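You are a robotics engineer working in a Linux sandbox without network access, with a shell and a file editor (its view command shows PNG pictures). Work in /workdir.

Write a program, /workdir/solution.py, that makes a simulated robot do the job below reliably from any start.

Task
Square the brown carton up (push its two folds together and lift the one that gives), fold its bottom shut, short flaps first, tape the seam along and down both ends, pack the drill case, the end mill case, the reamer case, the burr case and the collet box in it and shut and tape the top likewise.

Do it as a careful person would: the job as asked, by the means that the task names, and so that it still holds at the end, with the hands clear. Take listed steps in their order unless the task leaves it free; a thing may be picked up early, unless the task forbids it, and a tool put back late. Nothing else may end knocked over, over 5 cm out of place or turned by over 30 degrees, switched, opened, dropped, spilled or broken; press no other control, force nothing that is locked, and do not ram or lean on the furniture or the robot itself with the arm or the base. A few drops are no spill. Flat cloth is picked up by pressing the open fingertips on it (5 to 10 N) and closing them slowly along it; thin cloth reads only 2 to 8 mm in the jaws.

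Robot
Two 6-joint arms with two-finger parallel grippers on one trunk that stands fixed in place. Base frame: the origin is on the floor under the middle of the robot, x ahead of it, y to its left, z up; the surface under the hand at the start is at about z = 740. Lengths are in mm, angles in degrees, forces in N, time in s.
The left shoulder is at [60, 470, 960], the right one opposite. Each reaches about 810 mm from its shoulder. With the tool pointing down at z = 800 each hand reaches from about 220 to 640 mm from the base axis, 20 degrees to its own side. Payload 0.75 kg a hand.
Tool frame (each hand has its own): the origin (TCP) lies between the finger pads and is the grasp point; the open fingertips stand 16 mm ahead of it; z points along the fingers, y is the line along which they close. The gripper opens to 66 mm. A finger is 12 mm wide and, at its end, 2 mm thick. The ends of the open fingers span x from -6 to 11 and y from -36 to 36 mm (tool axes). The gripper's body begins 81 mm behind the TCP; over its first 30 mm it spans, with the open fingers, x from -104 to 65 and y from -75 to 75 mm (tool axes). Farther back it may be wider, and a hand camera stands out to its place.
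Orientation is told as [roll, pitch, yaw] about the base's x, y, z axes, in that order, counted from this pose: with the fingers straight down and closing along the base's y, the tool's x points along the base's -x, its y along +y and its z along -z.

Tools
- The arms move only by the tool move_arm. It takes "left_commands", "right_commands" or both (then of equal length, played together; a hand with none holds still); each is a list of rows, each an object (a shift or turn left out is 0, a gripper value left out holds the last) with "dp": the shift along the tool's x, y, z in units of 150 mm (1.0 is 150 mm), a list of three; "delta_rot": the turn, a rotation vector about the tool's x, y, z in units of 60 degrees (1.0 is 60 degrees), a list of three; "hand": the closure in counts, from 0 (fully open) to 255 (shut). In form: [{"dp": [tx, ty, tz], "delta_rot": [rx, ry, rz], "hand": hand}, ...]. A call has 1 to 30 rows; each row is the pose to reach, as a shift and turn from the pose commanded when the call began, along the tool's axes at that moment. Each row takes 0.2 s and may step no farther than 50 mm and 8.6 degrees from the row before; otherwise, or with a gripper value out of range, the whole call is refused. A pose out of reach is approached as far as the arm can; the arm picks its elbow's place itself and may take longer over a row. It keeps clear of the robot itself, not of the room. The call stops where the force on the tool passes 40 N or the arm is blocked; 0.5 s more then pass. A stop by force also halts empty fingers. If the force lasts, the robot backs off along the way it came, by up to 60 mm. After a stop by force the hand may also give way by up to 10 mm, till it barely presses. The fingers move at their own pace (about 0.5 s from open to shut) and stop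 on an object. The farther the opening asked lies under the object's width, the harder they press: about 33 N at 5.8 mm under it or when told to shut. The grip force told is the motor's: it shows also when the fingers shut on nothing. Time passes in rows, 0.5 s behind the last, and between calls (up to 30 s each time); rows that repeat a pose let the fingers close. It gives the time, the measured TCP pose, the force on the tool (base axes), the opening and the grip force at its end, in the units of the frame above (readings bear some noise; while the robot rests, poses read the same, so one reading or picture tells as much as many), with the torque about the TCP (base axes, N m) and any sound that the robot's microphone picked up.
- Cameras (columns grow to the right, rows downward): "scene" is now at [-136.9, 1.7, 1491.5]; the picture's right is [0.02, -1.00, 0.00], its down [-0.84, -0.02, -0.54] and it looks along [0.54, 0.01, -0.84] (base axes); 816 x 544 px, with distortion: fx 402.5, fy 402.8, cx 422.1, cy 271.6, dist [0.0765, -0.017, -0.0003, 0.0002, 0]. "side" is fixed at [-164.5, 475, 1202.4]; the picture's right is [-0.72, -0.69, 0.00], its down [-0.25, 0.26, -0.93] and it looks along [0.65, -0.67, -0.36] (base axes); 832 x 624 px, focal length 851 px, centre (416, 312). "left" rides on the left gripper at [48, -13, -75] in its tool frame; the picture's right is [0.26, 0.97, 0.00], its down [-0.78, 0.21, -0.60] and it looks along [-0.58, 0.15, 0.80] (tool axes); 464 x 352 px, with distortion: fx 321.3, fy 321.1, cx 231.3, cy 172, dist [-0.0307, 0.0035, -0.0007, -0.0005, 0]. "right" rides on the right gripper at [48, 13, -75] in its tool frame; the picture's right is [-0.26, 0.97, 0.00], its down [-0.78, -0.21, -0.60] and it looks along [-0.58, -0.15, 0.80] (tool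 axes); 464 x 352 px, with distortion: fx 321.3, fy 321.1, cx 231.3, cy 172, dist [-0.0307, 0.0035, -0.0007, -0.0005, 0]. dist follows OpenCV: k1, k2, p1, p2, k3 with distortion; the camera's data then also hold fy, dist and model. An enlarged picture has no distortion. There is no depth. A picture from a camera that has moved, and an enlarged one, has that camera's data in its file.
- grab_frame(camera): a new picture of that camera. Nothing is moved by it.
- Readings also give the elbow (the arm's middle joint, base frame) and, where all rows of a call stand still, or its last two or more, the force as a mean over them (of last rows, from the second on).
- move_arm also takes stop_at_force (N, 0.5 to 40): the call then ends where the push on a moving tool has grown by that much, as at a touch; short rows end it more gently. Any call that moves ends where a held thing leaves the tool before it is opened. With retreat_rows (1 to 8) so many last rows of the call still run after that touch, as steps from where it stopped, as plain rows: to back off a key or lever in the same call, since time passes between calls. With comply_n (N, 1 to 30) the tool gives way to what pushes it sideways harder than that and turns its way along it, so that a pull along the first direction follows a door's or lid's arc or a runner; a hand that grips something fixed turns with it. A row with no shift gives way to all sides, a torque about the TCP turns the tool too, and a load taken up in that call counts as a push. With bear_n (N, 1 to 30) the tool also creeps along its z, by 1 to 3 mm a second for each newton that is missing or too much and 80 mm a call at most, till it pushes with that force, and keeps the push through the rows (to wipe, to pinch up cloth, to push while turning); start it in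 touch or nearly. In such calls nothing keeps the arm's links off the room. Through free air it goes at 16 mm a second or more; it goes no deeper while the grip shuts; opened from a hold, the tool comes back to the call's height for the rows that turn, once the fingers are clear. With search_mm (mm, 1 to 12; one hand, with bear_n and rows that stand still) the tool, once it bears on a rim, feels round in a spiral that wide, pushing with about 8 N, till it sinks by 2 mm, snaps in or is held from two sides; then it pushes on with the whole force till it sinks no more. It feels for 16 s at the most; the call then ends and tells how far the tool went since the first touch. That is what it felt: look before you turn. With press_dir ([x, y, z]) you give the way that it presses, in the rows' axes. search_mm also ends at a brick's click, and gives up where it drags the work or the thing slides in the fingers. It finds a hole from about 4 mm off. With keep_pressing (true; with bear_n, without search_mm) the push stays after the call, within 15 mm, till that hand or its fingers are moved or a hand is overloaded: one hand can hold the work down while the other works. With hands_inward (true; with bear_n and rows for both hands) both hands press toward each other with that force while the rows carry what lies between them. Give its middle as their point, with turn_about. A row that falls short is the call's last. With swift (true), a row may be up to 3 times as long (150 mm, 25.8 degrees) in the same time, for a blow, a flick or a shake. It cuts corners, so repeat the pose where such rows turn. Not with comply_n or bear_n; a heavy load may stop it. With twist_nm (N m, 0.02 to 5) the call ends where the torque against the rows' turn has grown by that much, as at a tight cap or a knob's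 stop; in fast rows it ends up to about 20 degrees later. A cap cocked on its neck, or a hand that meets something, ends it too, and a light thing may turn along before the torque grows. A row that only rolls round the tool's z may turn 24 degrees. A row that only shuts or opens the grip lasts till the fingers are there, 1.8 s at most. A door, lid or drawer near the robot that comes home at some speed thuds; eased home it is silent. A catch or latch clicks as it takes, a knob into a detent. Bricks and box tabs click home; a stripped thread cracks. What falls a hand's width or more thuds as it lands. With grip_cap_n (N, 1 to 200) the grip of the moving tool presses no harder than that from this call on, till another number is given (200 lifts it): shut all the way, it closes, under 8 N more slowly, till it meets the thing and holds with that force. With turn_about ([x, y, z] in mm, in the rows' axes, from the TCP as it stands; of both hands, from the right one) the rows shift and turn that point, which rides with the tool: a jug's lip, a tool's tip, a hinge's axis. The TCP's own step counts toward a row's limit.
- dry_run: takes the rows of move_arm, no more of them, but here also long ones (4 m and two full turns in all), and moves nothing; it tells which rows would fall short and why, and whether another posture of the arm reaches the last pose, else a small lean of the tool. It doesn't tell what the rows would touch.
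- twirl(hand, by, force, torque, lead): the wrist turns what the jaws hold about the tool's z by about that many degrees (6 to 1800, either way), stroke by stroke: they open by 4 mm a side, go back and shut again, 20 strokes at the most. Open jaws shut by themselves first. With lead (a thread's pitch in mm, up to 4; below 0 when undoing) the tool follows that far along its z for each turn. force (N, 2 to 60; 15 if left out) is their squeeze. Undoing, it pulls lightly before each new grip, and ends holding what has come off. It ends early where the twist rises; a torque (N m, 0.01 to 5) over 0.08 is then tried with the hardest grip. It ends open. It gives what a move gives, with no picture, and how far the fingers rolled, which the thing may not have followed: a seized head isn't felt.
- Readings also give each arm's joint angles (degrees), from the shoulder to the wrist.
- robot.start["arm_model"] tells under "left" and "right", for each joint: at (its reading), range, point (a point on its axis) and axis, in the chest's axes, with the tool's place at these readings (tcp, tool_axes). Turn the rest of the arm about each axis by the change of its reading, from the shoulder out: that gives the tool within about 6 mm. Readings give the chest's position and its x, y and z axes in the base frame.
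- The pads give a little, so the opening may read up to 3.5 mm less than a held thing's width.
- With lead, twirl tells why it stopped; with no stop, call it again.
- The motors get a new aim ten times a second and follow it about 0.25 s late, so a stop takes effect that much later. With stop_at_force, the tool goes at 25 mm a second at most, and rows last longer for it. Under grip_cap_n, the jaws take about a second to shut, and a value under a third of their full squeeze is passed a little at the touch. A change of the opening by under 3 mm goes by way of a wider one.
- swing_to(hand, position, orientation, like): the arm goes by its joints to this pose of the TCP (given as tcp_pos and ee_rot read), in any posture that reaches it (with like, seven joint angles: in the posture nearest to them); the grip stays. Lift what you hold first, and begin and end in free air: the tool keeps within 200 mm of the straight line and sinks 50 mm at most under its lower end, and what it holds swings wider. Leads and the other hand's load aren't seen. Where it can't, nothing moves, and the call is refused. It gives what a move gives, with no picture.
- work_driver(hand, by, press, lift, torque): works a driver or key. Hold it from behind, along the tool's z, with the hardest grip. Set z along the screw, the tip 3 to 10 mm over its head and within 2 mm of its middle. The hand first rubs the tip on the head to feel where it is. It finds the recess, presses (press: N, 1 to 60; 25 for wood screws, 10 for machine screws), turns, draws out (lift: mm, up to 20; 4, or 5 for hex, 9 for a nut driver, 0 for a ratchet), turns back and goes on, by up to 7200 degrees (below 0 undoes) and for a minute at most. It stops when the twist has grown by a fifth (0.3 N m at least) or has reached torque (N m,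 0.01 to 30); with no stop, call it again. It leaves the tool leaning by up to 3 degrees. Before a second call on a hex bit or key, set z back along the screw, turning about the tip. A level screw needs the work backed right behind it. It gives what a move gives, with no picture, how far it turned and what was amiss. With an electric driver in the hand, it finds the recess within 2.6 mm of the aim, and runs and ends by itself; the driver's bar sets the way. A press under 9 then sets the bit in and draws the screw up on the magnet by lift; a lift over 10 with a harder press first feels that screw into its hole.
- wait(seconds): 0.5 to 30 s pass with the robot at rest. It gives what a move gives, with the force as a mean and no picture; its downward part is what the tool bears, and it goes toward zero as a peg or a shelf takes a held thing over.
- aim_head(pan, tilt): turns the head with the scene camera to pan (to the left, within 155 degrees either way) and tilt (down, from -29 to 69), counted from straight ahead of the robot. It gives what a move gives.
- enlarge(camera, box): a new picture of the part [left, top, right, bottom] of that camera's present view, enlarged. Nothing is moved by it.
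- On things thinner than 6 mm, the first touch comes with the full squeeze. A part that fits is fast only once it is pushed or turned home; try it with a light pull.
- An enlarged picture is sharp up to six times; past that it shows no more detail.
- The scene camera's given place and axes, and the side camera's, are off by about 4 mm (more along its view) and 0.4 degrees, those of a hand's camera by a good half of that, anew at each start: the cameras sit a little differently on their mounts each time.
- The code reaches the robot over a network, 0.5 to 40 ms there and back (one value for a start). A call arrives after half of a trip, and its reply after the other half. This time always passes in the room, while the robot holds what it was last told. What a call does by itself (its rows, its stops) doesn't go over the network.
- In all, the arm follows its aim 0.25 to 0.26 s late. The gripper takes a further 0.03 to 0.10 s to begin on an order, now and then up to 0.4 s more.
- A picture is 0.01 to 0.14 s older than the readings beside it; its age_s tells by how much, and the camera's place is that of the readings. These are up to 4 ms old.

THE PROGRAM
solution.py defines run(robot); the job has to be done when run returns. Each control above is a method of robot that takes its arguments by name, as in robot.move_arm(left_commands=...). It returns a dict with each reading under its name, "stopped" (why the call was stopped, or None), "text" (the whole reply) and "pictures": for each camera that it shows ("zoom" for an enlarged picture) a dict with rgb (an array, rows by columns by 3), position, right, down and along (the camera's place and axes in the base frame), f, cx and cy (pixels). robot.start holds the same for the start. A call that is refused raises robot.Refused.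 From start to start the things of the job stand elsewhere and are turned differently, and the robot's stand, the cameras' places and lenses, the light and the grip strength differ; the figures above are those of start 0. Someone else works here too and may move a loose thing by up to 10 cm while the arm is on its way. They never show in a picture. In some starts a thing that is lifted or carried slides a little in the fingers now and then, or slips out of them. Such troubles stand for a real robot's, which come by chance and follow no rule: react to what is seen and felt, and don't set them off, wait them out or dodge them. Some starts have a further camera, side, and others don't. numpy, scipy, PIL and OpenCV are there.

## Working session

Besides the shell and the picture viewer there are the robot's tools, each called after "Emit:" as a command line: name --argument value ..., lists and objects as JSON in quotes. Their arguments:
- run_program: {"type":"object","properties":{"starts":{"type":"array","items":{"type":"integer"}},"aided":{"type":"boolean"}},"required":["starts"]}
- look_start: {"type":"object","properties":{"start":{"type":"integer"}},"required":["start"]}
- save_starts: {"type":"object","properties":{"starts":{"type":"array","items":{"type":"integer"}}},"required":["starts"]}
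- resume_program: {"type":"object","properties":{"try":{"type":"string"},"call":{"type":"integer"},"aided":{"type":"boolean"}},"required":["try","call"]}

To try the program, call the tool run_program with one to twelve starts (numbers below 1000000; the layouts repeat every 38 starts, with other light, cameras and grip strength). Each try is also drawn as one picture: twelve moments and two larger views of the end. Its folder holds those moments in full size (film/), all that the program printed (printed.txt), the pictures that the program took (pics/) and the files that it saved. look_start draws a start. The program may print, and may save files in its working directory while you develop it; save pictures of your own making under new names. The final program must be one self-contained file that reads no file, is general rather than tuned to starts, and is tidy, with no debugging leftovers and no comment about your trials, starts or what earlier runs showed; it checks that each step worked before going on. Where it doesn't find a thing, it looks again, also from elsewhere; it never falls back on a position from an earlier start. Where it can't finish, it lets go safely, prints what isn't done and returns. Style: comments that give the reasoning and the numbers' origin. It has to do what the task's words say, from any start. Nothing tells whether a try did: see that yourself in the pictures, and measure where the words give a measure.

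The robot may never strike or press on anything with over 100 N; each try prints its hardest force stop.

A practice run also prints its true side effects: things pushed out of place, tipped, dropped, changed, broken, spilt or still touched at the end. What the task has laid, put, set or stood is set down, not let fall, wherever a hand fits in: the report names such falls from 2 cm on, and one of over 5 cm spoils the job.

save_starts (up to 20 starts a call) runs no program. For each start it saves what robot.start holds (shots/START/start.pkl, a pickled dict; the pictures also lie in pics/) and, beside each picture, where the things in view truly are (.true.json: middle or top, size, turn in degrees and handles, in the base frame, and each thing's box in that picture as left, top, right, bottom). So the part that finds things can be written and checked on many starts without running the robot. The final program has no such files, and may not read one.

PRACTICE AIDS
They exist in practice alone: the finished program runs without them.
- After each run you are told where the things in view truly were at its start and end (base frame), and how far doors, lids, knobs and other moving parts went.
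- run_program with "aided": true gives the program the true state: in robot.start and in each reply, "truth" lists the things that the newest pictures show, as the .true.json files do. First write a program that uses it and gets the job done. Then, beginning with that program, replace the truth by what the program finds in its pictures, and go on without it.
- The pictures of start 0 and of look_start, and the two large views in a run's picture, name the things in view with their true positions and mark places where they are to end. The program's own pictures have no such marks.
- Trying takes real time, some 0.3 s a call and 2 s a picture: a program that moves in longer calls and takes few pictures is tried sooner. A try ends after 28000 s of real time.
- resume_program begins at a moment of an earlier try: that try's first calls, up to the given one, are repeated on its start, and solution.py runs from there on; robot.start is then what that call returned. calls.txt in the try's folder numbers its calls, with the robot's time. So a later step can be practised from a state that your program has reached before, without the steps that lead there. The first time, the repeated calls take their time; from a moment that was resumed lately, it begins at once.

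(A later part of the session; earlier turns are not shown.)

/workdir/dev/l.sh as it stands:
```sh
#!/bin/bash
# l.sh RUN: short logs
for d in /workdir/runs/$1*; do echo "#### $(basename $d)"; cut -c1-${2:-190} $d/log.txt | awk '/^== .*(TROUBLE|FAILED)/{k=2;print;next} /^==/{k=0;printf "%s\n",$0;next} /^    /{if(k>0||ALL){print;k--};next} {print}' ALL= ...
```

Emit:
run_program --starts '[127,136,137,138,139,140,141,142]' --aided true

```text
start 127: the program ran to its end; ended at 1142 s after 603 calls; force stops 0; side effects: none; picture: runs/112_start127/film.png
truly, at the start (base frame, mm): brown carton middle [478.0, -107.0, 742.0], turned -84.0 degrees; drill case middle [403.0, 89.0, 751.0], turned 82.0 degrees; brown carton inside top [437.0, -112.0, 818.0], turned -84.0 degrees; end mill case middle [324.0, 167.0, 752.0], turned 100.0 degrees; reamer case middle [610.0, 237.0, 753.0], turned 149.0 degrees; burr case middle [625.0, 97.0, 750.0], turned 157.0 degrees; collet box middle [530.0, 125.0, 764.0], turned -106.0 degrees; brown carton left bottom flap middle [394.0, -91.0, 748.0], turned to 0.0 degrees (shut 90.0, open 0.0); brown carton front bottom flap middle [393.0, -116.0, 742.0], turned to 0.0 degrees (shut 90.0, open 0.0); brown carton back bottom flap middle [409.0, -265.0, 751.0], turned to 0.0 degrees (shut 90.0, open 0.0); brown carton left wall middle [476.0, -82.0, 748.0], turned to 2.0 degrees (shut 90.0, open 0.0); brown carton right bottom flap middle [416.0, -290.0, 744.0], turned to -0.0 degrees (shut 90.0, open 0.0); brown carton back wall middle [495.0, -256.0, 751.0], turned to 178.0 degrees (shut 90.0, open 0.0); brown carton right wall middle [498.0, -281.0, 744.0], turned to 2.0 degrees (shut 90.0, open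 0.0); brown carton left top flap middle [557.0, -73.0, 748.0], turned to 0.0 degrees (shut 90.0, open 0.0); brown carton front top flap middle [564.0, -97.0, 742.0], turned to 0.0 degrees (shut 90.0, open 0.0)
truly, at the end (base frame, mm): brown carton middle [450.0, -38.0, 790.0], turned -39.0 degrees; drill case middle [452.0, -118.0, 758.0], turned -129.0 degrees; brown carton inside top [402.0, -97.0, 748.0], turned -39.0 degrees; end mill case middle [362.0, -51.0, 759.0], turned -125.0 degrees; reamer case middle [409.0, -86.0, 756.0], turned -130.0 degrees; burr case middle [392.0, -114.0, 779.0], turned -128.0 degrees; collet box middle [435.0, -58.0, 793.0], turned 52.0 degrees; blue tape gun middle [460.0, -513.0, 769.0], turned 28.0 degrees; brown carton back top flap middle [379.0, -128.0, 838.0], turned to 90.2 degrees (shut 90.0, open 0.0); brown carton right top flap middle [452.0, -138.0, 834.0], turned to 90.0 degrees (shut 90.0, open 0.0); brown carton back wall middle [355.0, -158.0, 790.0], turned to 90.7 degrees (shut 90.0, open 0.0); brown carton right wall middle [481.0, -162.0, 790.0], turned to 89.3 degrees (shut 90.0, open 0.0)
truly, parts that move: brown carton left bottom flap turns from 90 (shut) to 0 (open) degrees: 0 at the start, 0 to 164.1 on the way, 89.7 at the end; brown carton front bottom flap turns from 90 (shut) to 0 (open) degrees: 0 at the start, -0.5 to 90.7 on the way, 90 at the end; brown carton back bottom flap turns from 90 (shut) to 0 (open) degrees: 0 at the start, -1.4 to 90.7 on the way, 90 at the end; brown carton left wall turns from 90 (shut) to 0 (open) degrees: 2 at the start, 2 to 97.8 on the way, 89.3 at the end; brown carton right bottom flap turns from 90 (shut) to 0 (open) degrees: -0 at the start, -0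 to 165.5 on the way, 89.7 at the end; brown carton back wall turns from 90 (shut) to 0 (open) degrees: 178 at the start, 82.2 to 178 on the way, 90.7 at the end; brown carton right wall turns from 90 (shut) to 0 (open) degrees: 2 at the start, 2 to 97.8 on the way, 89.3 at the end; brown carton left top flap turns from 90 (shut) to 0 (open) degrees: 0 at the start, 0 to 145.2 on the way, 90 at the end

start 136: the program ran to its end; ended at 1195 s after 616 calls; force stops 0; side effects: none; picture: runs/112_start136/film.png
truly, at the start (base frame, mm): brown carton middle [368.0, -93.0, 742.0], turned -61.0 degrees; drill case middle [364.0, 111.0, 751.0], turned -77.0 degrees; brown carton inside top [331.0, -113.0, 818.0], turned -61.0 degrees; end mill case middle [534.0, 304.0, 752.0], turned -76.0 degrees; reamer case middle [525.0, 158.0, 753.0], turned -3.0 degrees; burr case middle [369.0, 302.0, 750.0], turned 11.0 degrees; collet box middle [563.0, -24.0, 764.0], turned 38.0 degrees; brown carton left top flap middle [428.0, -31.0, 748.0], turned to 0.0 degrees (shut 90.0, open 0.0); brown carton left wall middle [356.0, -71.0, 748.0], turned to 2.0 degrees (shut 90.0, open 0.0); brown carton front top flap middle [443.0, -51.0, 742.0], turned to 0.0 degrees (shut 90.0, open 0.0); brown carton left bottom flap middle [283.0, -111.0, 748.0], turned to 0.0 degrees (shut 90.0, open 0.0); brown carton front bottom flap middle [292.0, -135.0, 742.0], turned to 0.0 degrees (shut 90.0, open 0.0); brown carton back bottom flap middle [365.0, -266.0, 751.0], turned to 0.0 degrees (shut 90.0, open 0.0); brown carton back wall middle [440.0, -224.0, 751.0], turned to 178.0 degrees (shut 90.0, open 0.0); brown carton right bottom flap middle [380.0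, -286.0, 744.0], turned to -0.0 degrees (shut 90.0, open 0.0); brown carton right wall middle [453.0, -246.0, 744.0], turned to 2.0 degrees (shut 90.0, open 0.0)
truly, at the end (base frame, mm): brown carton middle [449.0, -45.0, 790.0], turned -40.0 degrees; drill case middle [441.0, -135.0, 758.0], turned 49.0 degrees; brown carton inside top [400.0, -103.0, 748.0], turned -40.0 degrees; end mill case middle [360.0, -67.0, 759.0], turned -123.0 degrees; reamer case middle [401.0, -99.0, 756.0], turned 51.0 degrees; burr case middle [385.0, -122.0, 779.0], turned 52.0 degrees; collet box middle [430.0, -70.0, 793.0], turned 50.0 degrees; blue tape gun middle [444.0, -480.0, 769.0], turned -17.0 degrees; brown carton back top flap middle [377.0, -135.0, 838.0], turned to 90.1 degrees (shut 90.0, open 0.0); brown carton right top flap middle [449.0, -146.0, 834.0], turned to 90.1 degrees (shut 90.0, open 0.0); brown carton back wall middle [353.0, -165.0, 790.0], turned to 91.5 degrees (shut 90.0, open 0.0); brown carton right wall middle [479.0, -170.0, 790.0], turned to 88.5 degrees (shut 90.0, open 0.0)
truly, parts that move: brown carton left top flap turns from 90 (shut) to 0 (open) degrees: 0 at the start, 0 to 145.2 on the way, 90 at the end; brown carton left wall turns from 90 (shut) to 0 (open) degrees: 2 at the start, 2 to 98.8 on the way, 88.5 at the end; brown carton front top flap turns from 90 (shut) to 0 (open) degrees: 0 at the start, -125.7 to 90.3 on the way, 90.3 at the end; brown carton left bottom flap turns from 90 (shut) to 0 (open) degrees: 0 at the start, 0 to 160.2 on the way, 89.7 at the end; brown carton front bottom flap turns from 90 (shut) to 0 (open) degrees: 0 at the start, -0.2 to 90.5 on the way, 90 at the end; brown carton back bottom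 flap turns from 90 (shut) to 0 (open) degrees: 0 at the start, 0 to 90.5 on the way, 90 at the end; brown carton back wall turns from 90 (shut) to 0 (open) degrees: 178 at the start, 81.2 to 178 on the way, 91.5 at the end; brown carton right bottom flap turns from 90 (shut) to 0 (open) degrees: -0 at the start, -0 to 161.6 on the way, 89.7 at the end

start 137: the program ran to its end; ended at 1288 s after 661 calls; force stops 0; side effects: none; picture: runs/112_start137/film.png
truly, at the start (base frame, mm): brown carton middle [482.0, -287.0, 742.0], turned -72.0 degrees; drill case middle [466.0, 29.0, 751.0], turned 31.0 degrees; brown carton inside top [442.0, -300.0, 818.0], turned -72.0 degrees; end mill case middle [332.0, 48.0, 752.0], turned -160.0 degrees; reamer case middle [634.0, -132.0, 753.0], turned -72.0 degrees; burr case middle [388.0, 155.0, 750.0], turned 149.0 degrees; collet box middle [432.0, -60.0, 764.0], turned -11.0 degrees; brown carton left bottom flap middle [396.0, -288.0, 748.0], turned to 0.0 degrees (shut 90.0, open 0.0); brown carton front bottom flap middle [400.0, -314.0, 742.0], turned to 0.0 degrees (shut 90.0, open 0.0); brown carton left wall middle [475.0, -263.0, 748.0], turned to 2.0 degrees (shut 90.0, open 0.0); brown carton left top flap middle [553.0, -238.0, 748.0], turned to 0.0 degrees (shut 90.0, open 0.0); brown carton back bottom flap middle [446.0, -456.0, 751.0], turned to 0.0 degrees (shut 90.0, open 0.0); brown carton front top flap middle [565.0, -261.0, 742.0], turned to 0.0 degrees (shut 90.0, open 0.0); brown carton back wall middle [528.0, -430.0, 751.0], turned to 178.0 degrees (shut 90.0, open 0.0); brown carton right bottom flap middle [458.0, -479.0, 744.0], turned to -0.0 degrees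 (shut 90.0, open 0.0); brown carton right wall middle [536.0, -454.0, 744.0], turned to 2.0 degrees (shut 90.0, open 0.0)
truly, at the end (base frame, mm): brown carton middle [455.0, -41.0, 790.0], turned -40.0 degrees; drill case middle [454.0, -135.0, 758.0], turned -130.0 degrees; brown carton inside top [406.0, -100.0, 748.0], turned -40.0 degrees; end mill case middle [366.0, -62.0, 759.0], turned 52.0 degrees; reamer case middle [412.0, -100.0, 756.0], turned 52.0 degrees; burr case middle [387.0, -121.0, 779.0], turned -131.0 degrees; collet box middle [433.0, -64.0, 793.0], turned -129.0 degrees; brown carton back top flap middle [384.0, -131.0, 838.0], turned to 90.1 degrees (shut 90.0, open 0.0); brown carton right top flap middle [456.0, -142.0, 834.0], turned to 90.0 degrees (shut 90.0, open 0.0); brown carton back wall middle [359.0, -161.0, 790.0], turned to 91.1 degrees (shut 90.0, open 0.0); brown carton right wall middle [486.0, -166.0, 790.0], turned to 88.9 degrees (shut 90.0, open 0.0)
truly, parts that move: brown carton left bottom flap turns from 90 (shut) to 0 (open) degrees: 0 at the start, 0 to 161 on the way, 89.7 at the end; brown carton front bottom flap turns from 90 (shut) to 0 (open) degrees: 0 at the start, -0.3 to 90.5 on the way, 90 at the end; brown carton left wall turns from 90 (shut) to 0 (open) degrees: 2 at the start, 2 to 97.4 on the way, 88.9 at the end; brown carton left top flap turns from 90 (shut) to 0 (open) degrees: 0 at the start, 0 to 145.2 on the way, 90 at the end; brown carton back bottom flap turns from 90 (shut) to 0 (open) degrees: 0 at the start, -0.4 to 90.5 on the way, 90 at the end; brown carton front top flap turns from 90 (shut) to 0 (open) degrees: 0 at the start, -121.7 to 90.3 on the way, 90.3 at the end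; brown carton back wall turns from 90 (shut) to 0 (open) degrees: 178 at the start, 82.6 to 178 on the way, 91.1 at the end; brown carton right bottom flap turns from 90 (shut) to 0 (open) degrees: -0 at the start, -0 to 162.1 on the way, 89.7 at the end

start 138: the program ran to its end; ended at 1172 s after 611 calls; force stops 0; side effects: none; picture: runs/112_start138/film.png
truly, at the start (base frame, mm): drill case middle [471.0, 42.0, 751.0], turned 5.0 degrees; brown carton inside top [338.0, -137.0, 818.0], turned -75.0 degrees; end mill case middle [327.0, 98.0, 752.0], turned 176.0 degrees; reamer case middle [579.0, 182.0, 753.0], turned -52.0 degrees; burr case middle [572.0, 24.0, 750.0], turned -93.0 degrees; collet box middle [444.0, 195.0, 764.0], turned 63.0 degrees; brown carton back wall middle [418.0, -270.0, 751.0], turned to 178.0 degrees (shut 90.0, open 0.0); brown carton left wall middle [372.0, -101.0, 748.0], turned to 2.0 degrees (shut 90.0, open 0.0); brown carton left bottom flap middle [293.0, -123.0, 748.0], turned to 0.0 degrees (shut 90.0, open 0.0); brown carton back bottom flap middle [335.0, -293.0, 751.0], turned to 0.0 degrees (shut 90.0, open 0.0); brown carton front bottom flap middle [296.0, -148.0, 742.0], turned to 0.0 degrees (shut 90.0, open 0.0); brown carton right wall middle [425.0, -295.0, 744.0], turned to 2.0 degrees (shut 90.0, open 0.0); brown carton right bottom flap middle [345.0, -316.0, 744.0], turned to -0.0 degrees (shut 90.0, open 0.0); brown carton left top flap middle [452.0, -80.0, 748.0], turned to 0.0 degrees (shut 90.0, open 0.0); brown carton back top flap middle [502.0, -248.0, 751.0], turned to 0.0 degrees (shut 90.0, open 0.0); brown carton front top flap middle [462.0, -103.0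, 742.0], turned to 0.0 degrees (shut 90.0, open 0.0)
truly, at the end (base frame, mm): brown carton middle [446.0, -49.0, 790.0], turned -39.0 degrees; drill case middle [442.0, -132.0, 758.0], turned -131.0 degrees; brown carton inside top [397.0, -108.0, 748.0], turned -39.0 degrees; end mill case middle [355.0, -67.0, 759.0], turned 54.0 degrees; reamer case middle [399.0, -99.0, 756.0], turned 50.0 degrees; burr case middle [382.0, -124.0, 779.0], turned 54.0 degrees; collet box middle [428.0, -73.0, 793.0], turned 52.0 degrees; blue tape gun middle [517.0, -496.0, 769.0], turned 8.0 degrees; brown carton back top flap middle [373.0, -139.0, 838.0], turned to 90.4 degrees (shut 90.0, open 0.0); brown carton right top flap middle [447.0, -149.0, 831.0], turned to 94.0 degrees (shut 90.0, open 0.0); brown carton back wall middle [349.0, -168.0, 790.0], turned to 90.2 degrees (shut 90.0, open 0.0); brown carton right wall middle [476.0, -173.0, 790.0], turned to 89.8 degrees (shut 90.0, open 0.0)
truly, parts that move: brown carton back wall turns from 90 (shut) to 0 (open) degrees: 178 at the start, 81.7 to 178 on the way, 90.2 at the end; brown carton left wall turns from 90 (shut) to 0 (open) degrees: 2 at the start, 2 to 98.3 on the way, 89.8 at the end; brown carton left bottom flap turns from 90 (shut) to 0 (open) degrees: 0 at the start, 0 to 163 on the way, 89.7 at the end; brown carton back bottom flap turns from 90 (shut) to 0 (open) degrees: 0 at the start, -1.5 to 91.3 on the way, 90 at the end; brown carton front bottom flap turns from 90 (shut) to 0 (open) degrees: 0 at the start, -0.4 to 91.3 on the way, 90 at the end; brown carton right wall turns from 90 (shut) to 0 (open) degrees: 2 at the start, 2 to 98.3 on the way, 89.8 at the end; brown carton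 right bottom flap turns from 90 (shut) to 0 (open) degrees: -0 at the start, -0 to 165.7 on the way, 89.7 at the end; brown carton left top flap turns from 90 (shut) to 0 (open) degrees: 0 at the start, 0 to 145.2 on the way, 94.1 at the end

start 139: the program ran to its end; ended at 1252 s after 642 calls; force stops 0; side effects: none; picture: runs/112_start139/film.png
truly, at the start (base frame, mm): brown carton middle [410.0, -272.0, 742.0], turned -63.0 degrees; drill case middle [365.0, -93.0, 751.0], turned 2.0 degrees; brown carton inside top [373.0, -291.0, 818.0], turned -63.0 degrees; end mill case middle [362.0, 71.0, 752.0], turned 120.0 degrees; reamer case middle [638.0, -217.0, 753.0], turned 80.0 degrees; burr case middle [477.0, -64.0, 750.0], turned -117.0 degrees; collet box middle [502.0, 147.0, 764.0], turned 133.0 degrees; brown carton back bottom flap middle [401.0, -444.0, 751.0], turned to 0.0 degrees (shut 90.0, open 0.0); brown carton back wall middle [478.0, -406.0, 751.0], turned to 178.0 degrees (shut 90.0, open 0.0); brown carton right bottom flap middle [415.0, -465.0, 744.0], turned to -0.0 degrees (shut 90.0, open 0.0); brown carton right wall middle [489.0, -428.0, 744.0], turned to 2.0 degrees (shut 90.0, open 0.0); brown carton back top flap middle [555.0, -367.0, 751.0], turned to 0.0 degrees (shut 90.0, open 0.0); brown carton front bottom flap middle [333.0, -310.0, 742.0], turned to 0.0 degrees (shut 90.0, open 0.0); brown carton right top flap middle [563.0, -391.0, 744.0], turned to -0.0 degrees (shut 90.0, open 0.0); brown carton left bottom flap middle [325.0, -286.0, 748.0], turned to 0.0 degrees (shut 90.0, open 0.0); brown carton left wall middle [399.0, -249.0, 748.0], turned to 2.0 degrees (shut 90.0,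 open 0.0)
truly, at the end (base frame, mm): brown carton middle [445.0, -37.0, 790.0], turned -40.0 degrees; drill case middle [448.0, -125.0, 758.0], turned -130.0 degrees; brown carton inside top [396.0, -96.0, 748.0], turned -40.0 degrees; end mill case middle [357.0, -52.0, 759.0], turned 51.0 degrees; reamer case middle [401.0, -100.0, 756.0], turned -128.0 degrees; burr case middle [387.0, -119.0, 779.0], turned 53.0 degrees; collet box middle [428.0, -62.0, 793.0], turned -38.0 degrees; brown carton back top flap middle [376.0, -130.0, 838.0], turned to 90.0 degrees (shut 90.0, open 0.0); brown carton right top flap middle [446.0, -140.0, 834.0], turned to 90.1 degrees (shut 90.0, open 0.0); brown carton back wall middle [351.0, -159.0, 790.0], turned to 92.4 degrees (shut 90.0, open 0.0); brown carton right wall middle [476.0, -164.0, 790.0], turned to 87.6 degrees (shut 90.0, open 0.0)
truly, parts that move: brown carton back bottom flap turns from 90 (shut) to 0 (open) degrees: 0 at the start, -0.5 to 90.5 on the way, 90 at the end; brown carton back wall turns from 90 (shut) to 0 (open) degrees: 178 at the start, 81.6 to 178 on the way, 92.4 at the end; brown carton right bottom flap turns from 90 (shut) to 0 (open) degrees: -0 at the start, -0 to 162.1 on the way, 89.7 at the end; brown carton right wall turns from 90 (shut) to 0 (open) degrees: 2 at the start, 2 to 98.4 on the way, 87.6 at the end; brown carton back top flap turns from 90 (shut) to 0 (open) degrees: 0 at the start, -123.4 to 90.3 on the way, 90 at the end; brown carton front bottom flap turns from 90 (shut) to 0 (open) degrees: 0 at the start, -0.1 to 90.5 on the way, 90 at the end; brown carton right top flap turns from 90 (shut) to 0 (open) degrees: -0 at the start, -0 to 148 on the way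, 90.1 at the end; brown carton left bottom flap turns from 90 (shut) to 0 (open) degrees: 0 at the start, 0 to 160.2 on the way, 89.7 at the end

start 140: the program ran to its end; ended at 259 s after 130 calls; force stops 0; side effects: pk collet is still touched; picture: runs/112_start140/film.png
truly, at the start (base frame, mm): drill case middle [639.0, 294.0, 751.0], turned -131.0 degrees; brown carton inside top [426.0, -145.0, 818.0], turned -90.0 degrees; end mill case middle [322.0, 185.0, 752.0], turned 55.0 degrees; reamer case middle [502.0, 188.0, 753.0], turned 175.0 degrees; burr case middle [587.0, 70.0, 750.0], turned 131.0 degrees; collet box middle [451.0, 97.0, 764.0], turned -91.0 degrees; brown carton left bottom flap middle [386.0, -120.0, 748.0], turned to 0.0 degrees (shut 90.0, open 0.0); brown carton front bottom flap middle [382.0, -145.0, 742.0], turned to 0.0 degrees (shut 90.0, open 0.0); brown carton back bottom flap middle [381.0, -295.0, 751.0], turned to 0.0 degrees (shut 90.0, open 0.0); brown carton left wall middle [468.0, -120.0, 748.0], turned to 2.0 degrees (shut 90.0, open 0.0); brown carton right bottom flap middle [384.0, -320.0, 744.0], turned to -0.0 degrees (shut 90.0, open 0.0); brown carton back wall middle [467.0, -295.0, 751.0], turned to 178.0 degrees (shut 90.0, open 0.0); brown carton right wall middle [467.0, -320.0, 744.0], turned to 2.0 degrees (shut 90.0, open 0.0); brown carton left top flap middle [550.0, -121.0, 748.0], turned to 0.0 degrees (shut 90.0, open 0.0); brown carton front top flap middle [554.0, -146.0, 742.0], turned to 0.0 degrees (shut 90.0, open 0.0); brown carton back top flap middle [553.0, -296.0, 751.0], turned to 0.0 degrees (shut 90.0, open 0.0)
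truly, at the end (base frame, mm): brown carton middle [468.0, -145.0, 742.0], turned -90.0 degrees; drill case middle [639.0, 294.0, 751.0], turned -131.0 degrees; brown carton inside top [426.0, -145.0, 818.0], turned -90.0 degrees; end mill case middle [532.0, 306.0, 752.0], turned -91.0 degrees; reamer case middle [502.0, 188.0, 753.0], turned 175.0 degrees; burr case middle [587.0, 70.0, 750.0], turned 131.0 degrees; collet box middle [377.0, 120.0, 764.0], turned -96.0 degrees; brown carton left bottom flap middle [386.0, -120.0, 748.0], turned to 0.0 degrees (shut 90.0, open 0.0); brown carton left wall middle [468.0, -120.0, 748.0], turned to 2.0 degrees (shut 90.0, open 0.0); brown carton front bottom flap middle [382.0, -145.0, 742.0], turned to 0.0 degrees (shut 90.0, open 0.0); brown carton left top flap middle [550.0, -121.0, 748.0], turned to 0.0 degrees (shut 90.0, open 0.0); brown carton front top flap middle [554.0, -146.0, 742.0], turned to 0.0 degrees (shut 90.0, open 0.0); brown carton right bottom flap middle [384.0, -320.0, 744.0], turned to -0.0 degrees (shut 90.0, open 0.0); brown carton back bottom flap middle [381.0, -295.0, 751.0], turned to 0.0 degrees (shut 90.0, open 0.0); blue tape gun middle [439.0, -542.0, 769.0], turned 14.0 degrees; brown carton right wall middle [467.0, -320.0, 744.0], turned to 2.0 degrees (shut 90.0, open 0.0)
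truly, parts that move: brown carton left bottom flap turns from 90 (shut) to 0 (open) degrees: 0 at the start, 0 to 0 on the way, 0 at the end; brown carton front bottom flap turns from 90 (shut) to 0 (open) degrees: 0 at the start, 0 to 0 on the way, 0 at the end; brown carton back bottom flap turns from 90 (shut) to 0 (open) degrees: 0 at the start, 0 to 0 on the way, 0 at the end; brown carton left wall turns from 90 (shut) to 0 (open) degrees: 2 at the start, 2 to 2 on the way, 2 at the end; brown carton right bottom flap turns from 90 (shut) to 0 (open) degrees: -0 at the start, -0 to -0 on the way, -0 at the end; brown carton back wall turns from 90 (shut) to 0 (open) degrees: 178 at the start, 178 to 178 on the way, 178 at the end; brown carton right wall turns from 90 (shut) to 0 (open) degrees: 2 at the start, 2 to 2 on the way, 2 at the end; brown carton left top flap turns from 90 (shut) to 0 (open) degrees: 0 at the start, 0 to 0 on the way, 0 at the end

start 141: the program ran to its end; ended at 290 s after 155 calls; force stops 0; side effects: none; picture: runs/112_start141/film.png
truly, at the start (base frame, mm): drill case middle [468.0, 291.0, 751.0], turned 106.0 degrees; brown carton inside top [461.0, -114.0, 818.0], turned -129.0 degrees; end mill case middle [385.0, 46.0, 752.0], turned 176.0 degrees; reamer case middle [549.0, 44.0, 753.0], turned 150.0 degrees; burr case middle [581.0, 160.0, 750.0], turned -120.0 degrees; collet box middle [283.0, -54.0, 764.0], turned 76.0 degrees; brown carton back bottom flap middle [332.0, -202.0, 751.0], turned to 0.0 degrees (shut 90.0, open 0.0); brown carton right bottom flap middle [319.0, -224.0, 744.0], turned to -0.0 degrees (shut 90.0, open 0.0); brown carton back wall middle [399.0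, -257.0, 751.0], turned to 178.0 degrees (shut 90.0, open 0.0); brown carton front bottom flap middle [427.0, -86.0, 742.0], turned to 0.0 degrees (shut 90.0, open 0.0); brown carton left bottom flap middle [446.0, -69.0, 748.0], turned to 0.0 degrees (shut 90.0, open 0.0); brown carton right wall middle [383.0, -276.0, 744.0], turned to 2.0 degrees (shut 90.0, open 0.0); brown carton left wall middle [510.0, -121.0, 748.0], turned to 2.0 degrees (shut 90.0, open 0.0); brown carton back top flap middle [465.0, -312.0, 751.0], turned to 0.0 degrees (shut 90.0, open 0.0); brown carton right top flap middle [447.0, -329.0, 744.0], turned to -0.0 degrees (shut 90.0, open 0.0); brown carton front top flap middle [560.0, -196.0, 742.0], turned to 0.0 degrees (shut 90.0, open 0.0)
truly, at the end (base frame, mm): brown carton middle [494.0, -141.0, 742.0], turned -129.0 degrees; drill case middle [468.0, 291.0, 751.0], turned 106.0 degrees; brown carton inside top [461.0, -114.0, 818.0], turned -129.0 degrees; end mill case middle [562.0, 315.0, 752.0], turned 91.0 degrees; reamer case middle [397.0, 254.0, 753.0], turned -91.0 degrees; burr case middle [521.0, 165.0, 750.0], turned -111.0 degrees; collet box middle [283.0, -53.0, 764.0], turned 75.0 degrees; brown carton front bottom flap middle [427.0, -86.0, 742.0], turned to 0.0 degrees (shut 90.0, open 0.0); brown carton back bottom flap middle [332.0, -202.0, 751.0], turned to 0.0 degrees (shut 90.0, open 0.0); brown carton left bottom flap middle [446.0, -69.0, 748.0], turned to 0.0 degrees (shut 90.0, open 0.0); brown carton right bottom flap middle [319.0, -224.0, 744.0], turned to -0.0 degrees (shut 90.0, open 0.0); brown carton back wall middle [399.0, -257.0, 751.0], turned to 178.0 degrees (shut 90.0, open 0.0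); brown carton left wall middle [510.0, -121.0, 748.0], turned to 2.0 degrees (shut 90.0, open 0.0); brown carton right wall middle [383.0, -276.0, 744.0], turned to 2.0 degrees (shut 90.0, open 0.0); brown carton front top flap middle [560.0, -196.0, 742.0], turned to 0.0 degrees (shut 90.0, open 0.0); brown carton left top flap middle [573.0, -174.0, 748.0], turned to 0.0 degrees (shut 90.0, open 0.0)
truly, parts that move: brown carton back bottom flap turns from 90 (shut) to 0 (open) degrees: 0 at the start, 0 to 0 on the way, 0 at the end; brown carton right bottom flap turns from 90 (shut) to 0 (open) degrees: -0 at the start, -0 to -0 on the way, -0 at the end; brown carton back wall turns from 90 (shut) to 0 (open) degrees: 178 at the start, 178 to 178 on the way, 178 at the end; brown carton front bottom flap turns from 90 (shut) to 0 (open) degrees: 0 at the start, 0 to 0 on the way, 0 at the end; brown carton left bottom flap turns from 90 (shut) to 0 (open) degrees: 0 at the start, 0 to 0 on the way, 0 at the end; brown carton right wall turns from 90 (shut) to 0 (open) degrees: 2 at the start, 2 to 2 on the way, 2 at the end; brown carton left wall turns from 90 (shut) to 0 (open) degrees: 2 at the start, 2 to 2 on the way, 2 at the end; brown carton back top flap turns from 90 (shut) to 0 (open) degrees: 0 at the start, 0 to 0 on the way, 0 at the end

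start 142: the program ran to its end; ended at 1350 s after 694 calls; force stops 1, the hardest at 40 N; side effects: none; picture: runs/112_start142/film.png
truly, at the start (base frame, mm): brown carton middle [401.0, -328.0, 742.0], turned -126.0 degrees; drill case middle [409.0, -96.0, 751.0], turned -28.0 degrees; brown carton inside top [367.0, -303.0, 818.0], turned -126.0 degrees; end mill case middle [360.0, 99.0, 752.0], turned -95.0 degrees; reamer case middle [611.0, -116.0, 753.0], turned 100.0 degrees; burr case middle [477.0, 71.0, 750.0], turned 107.0 degrees; collet box middle [291.0, -50.0, 764.0], turned 26.0 degrees; brown carton back wall middle [312.0, -448.0, 751.0], turned to 178.0 degrees (shut 90.0, open 0.0); brown carton back top flap middle [381.0, -500.0, 751.0], turned to 0.0 degrees (shut 90.0, open 0.0); brown carton right wall middle [297.0, -469.0, 744.0], turned to 2.0 degrees (shut 90.0, open 0.0); brown carton right top flap middle [363.0, -518.0, 744.0], turned to -0.0 degrees (shut 90.0, open 0.0); brown carton back bottom flap middle [243.0, -397.0, 751.0], turned to 0.0 degrees (shut 90.0, open 0.0); brown carton right bottom flap middle [231.0, -420.0, 744.0], turned to -0.0 degrees (shut 90.0, open 0.0); brown carton left wall middle [416.0, -308.0, 748.0], turned to 2.0 degrees (shut 90.0, open 0.0); brown carton front top flap middle [471.0, -379.0, 742.0], turned to 0.0 degrees (shut 90.0, open 0.0); brown carton left top flap middle [482.0, -357.0, 748.0], turned to 0.0 degrees (shut 90.0, open 0.0)
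truly, at the end (base frame, mm): brown carton middle [451.0, -38.0, 790.0], turned -40.0 degrees; drill case middle [453.0, -128.0, 758.0], turned 49.0 degrees; brown carton inside top [402.0, -97.0, 748.0], turned -40.0 degrees; end mill case middle [362.0, -56.0, 759.0], turned -130.0 degrees; reamer case middle [409.0, -96.0, 756.0], turned -127.0 degrees; burr case middle [384.0, -117.0, 779.0], turned -130.0 degrees; collet box middle [430.0, -64.0, 793.0], turned 141.0 degrees; brown carton back top flap middle [379.0, -128.0, 838.0], turned to 90.1 degrees (shut 90.0, open 0.0); brown carton right top flap middle [452.0, -139.0, 834.0], turned to 90.0 degrees (shut 90.0, open 0.0); brown carton back wall middle [355.0, -158.0, 790.0], turned to 90.9 degrees (shut 90.0, open 0.0); brown carton right wall middle [481.0, -163.0, 790.0], turned to 89.1 degrees (shut 90.0, open 0.0)
truly, parts that move: brown carton back wall turns from 90 (shut) to 0 (open) degrees: 178 at the start, 81.1 to 178 on the way, 90.9 at the end; brown carton back top flap turns from 90 (shut) to 0 (open) degrees: 0 at the start, -126.6 to 90.3 on the way, 90.1 at the end; brown carton right wall turns from 90 (shut) to 0 (open) degrees: 2 at the start, 2 to 98.9 on the way, 89.1 at the end; brown carton right top flap turns from 90 (shut) to 0 (open) degrees: -0 at the start, -0 to 148 on the way, 90 at the end; brown carton back bottom flap turns from 90 (shut) to 0 (open) degrees: 0 at the start, -1.5 to 90.5 on the way, 90 at the end; brown carton right bottom flap turns from 90 (shut) to 0 (open) degrees: -0 at the start, -0 to 162.5 on the way, 89.7 at the end; brown carton left wall turns from 90 (shut) to 0 (open) degrees: 2 at the start, 2 to 98.9 on the way, 89.1 at the end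; brown carton front top flap turns from 90 (shut) to 0 (open) degrees: 0 at the start, -121.4 to 90.3 on the way, 90.3 at the end
```

```bash
cd /workdir/dev; ls ../runs | tail -12; cat m.sh; echo; cat ../runs/112_start140/printed.txt | tail -60
```

```text
110_start134
110_start135
110_start136
111_start136
112_start127
112_start136
112_start137
112_start138
112_start139
112_start140
112_start141
112_start142
#!/bin/bash
# m.sh RUN [cols]: only what is unusual
/workdir/dev/l.sh $1 400 | sed -E 's/np\.(float|int)64//g; s/ heard .*//; s/; the commanded pose.*//; s/ \(the readings.*//' | grep -vE '^ +\[[0-9]+\] (picked|fold gave True|strip whole True|NOTE heard: snap None)' | grep -vE '^== \[[0-9]+\] (0|2|3|5|6|7|8|9|10|11) ' | cut -c1-${2:-190}
```

```bash
cd /workdir/dev; cat ../runs/112_start141/printed.txt | tail -60; wc -l ../src/*.py
```

```text
   234 ../src/a_model.py
   281 ../src/b_arms.py
   560 ../src/c_vision.py
   113 ../src/d_eyes.py
   302 ../src/e_paths.py
   218 ../src/f_plan.py
   761 ../src/g_job.py
  2469 total
```

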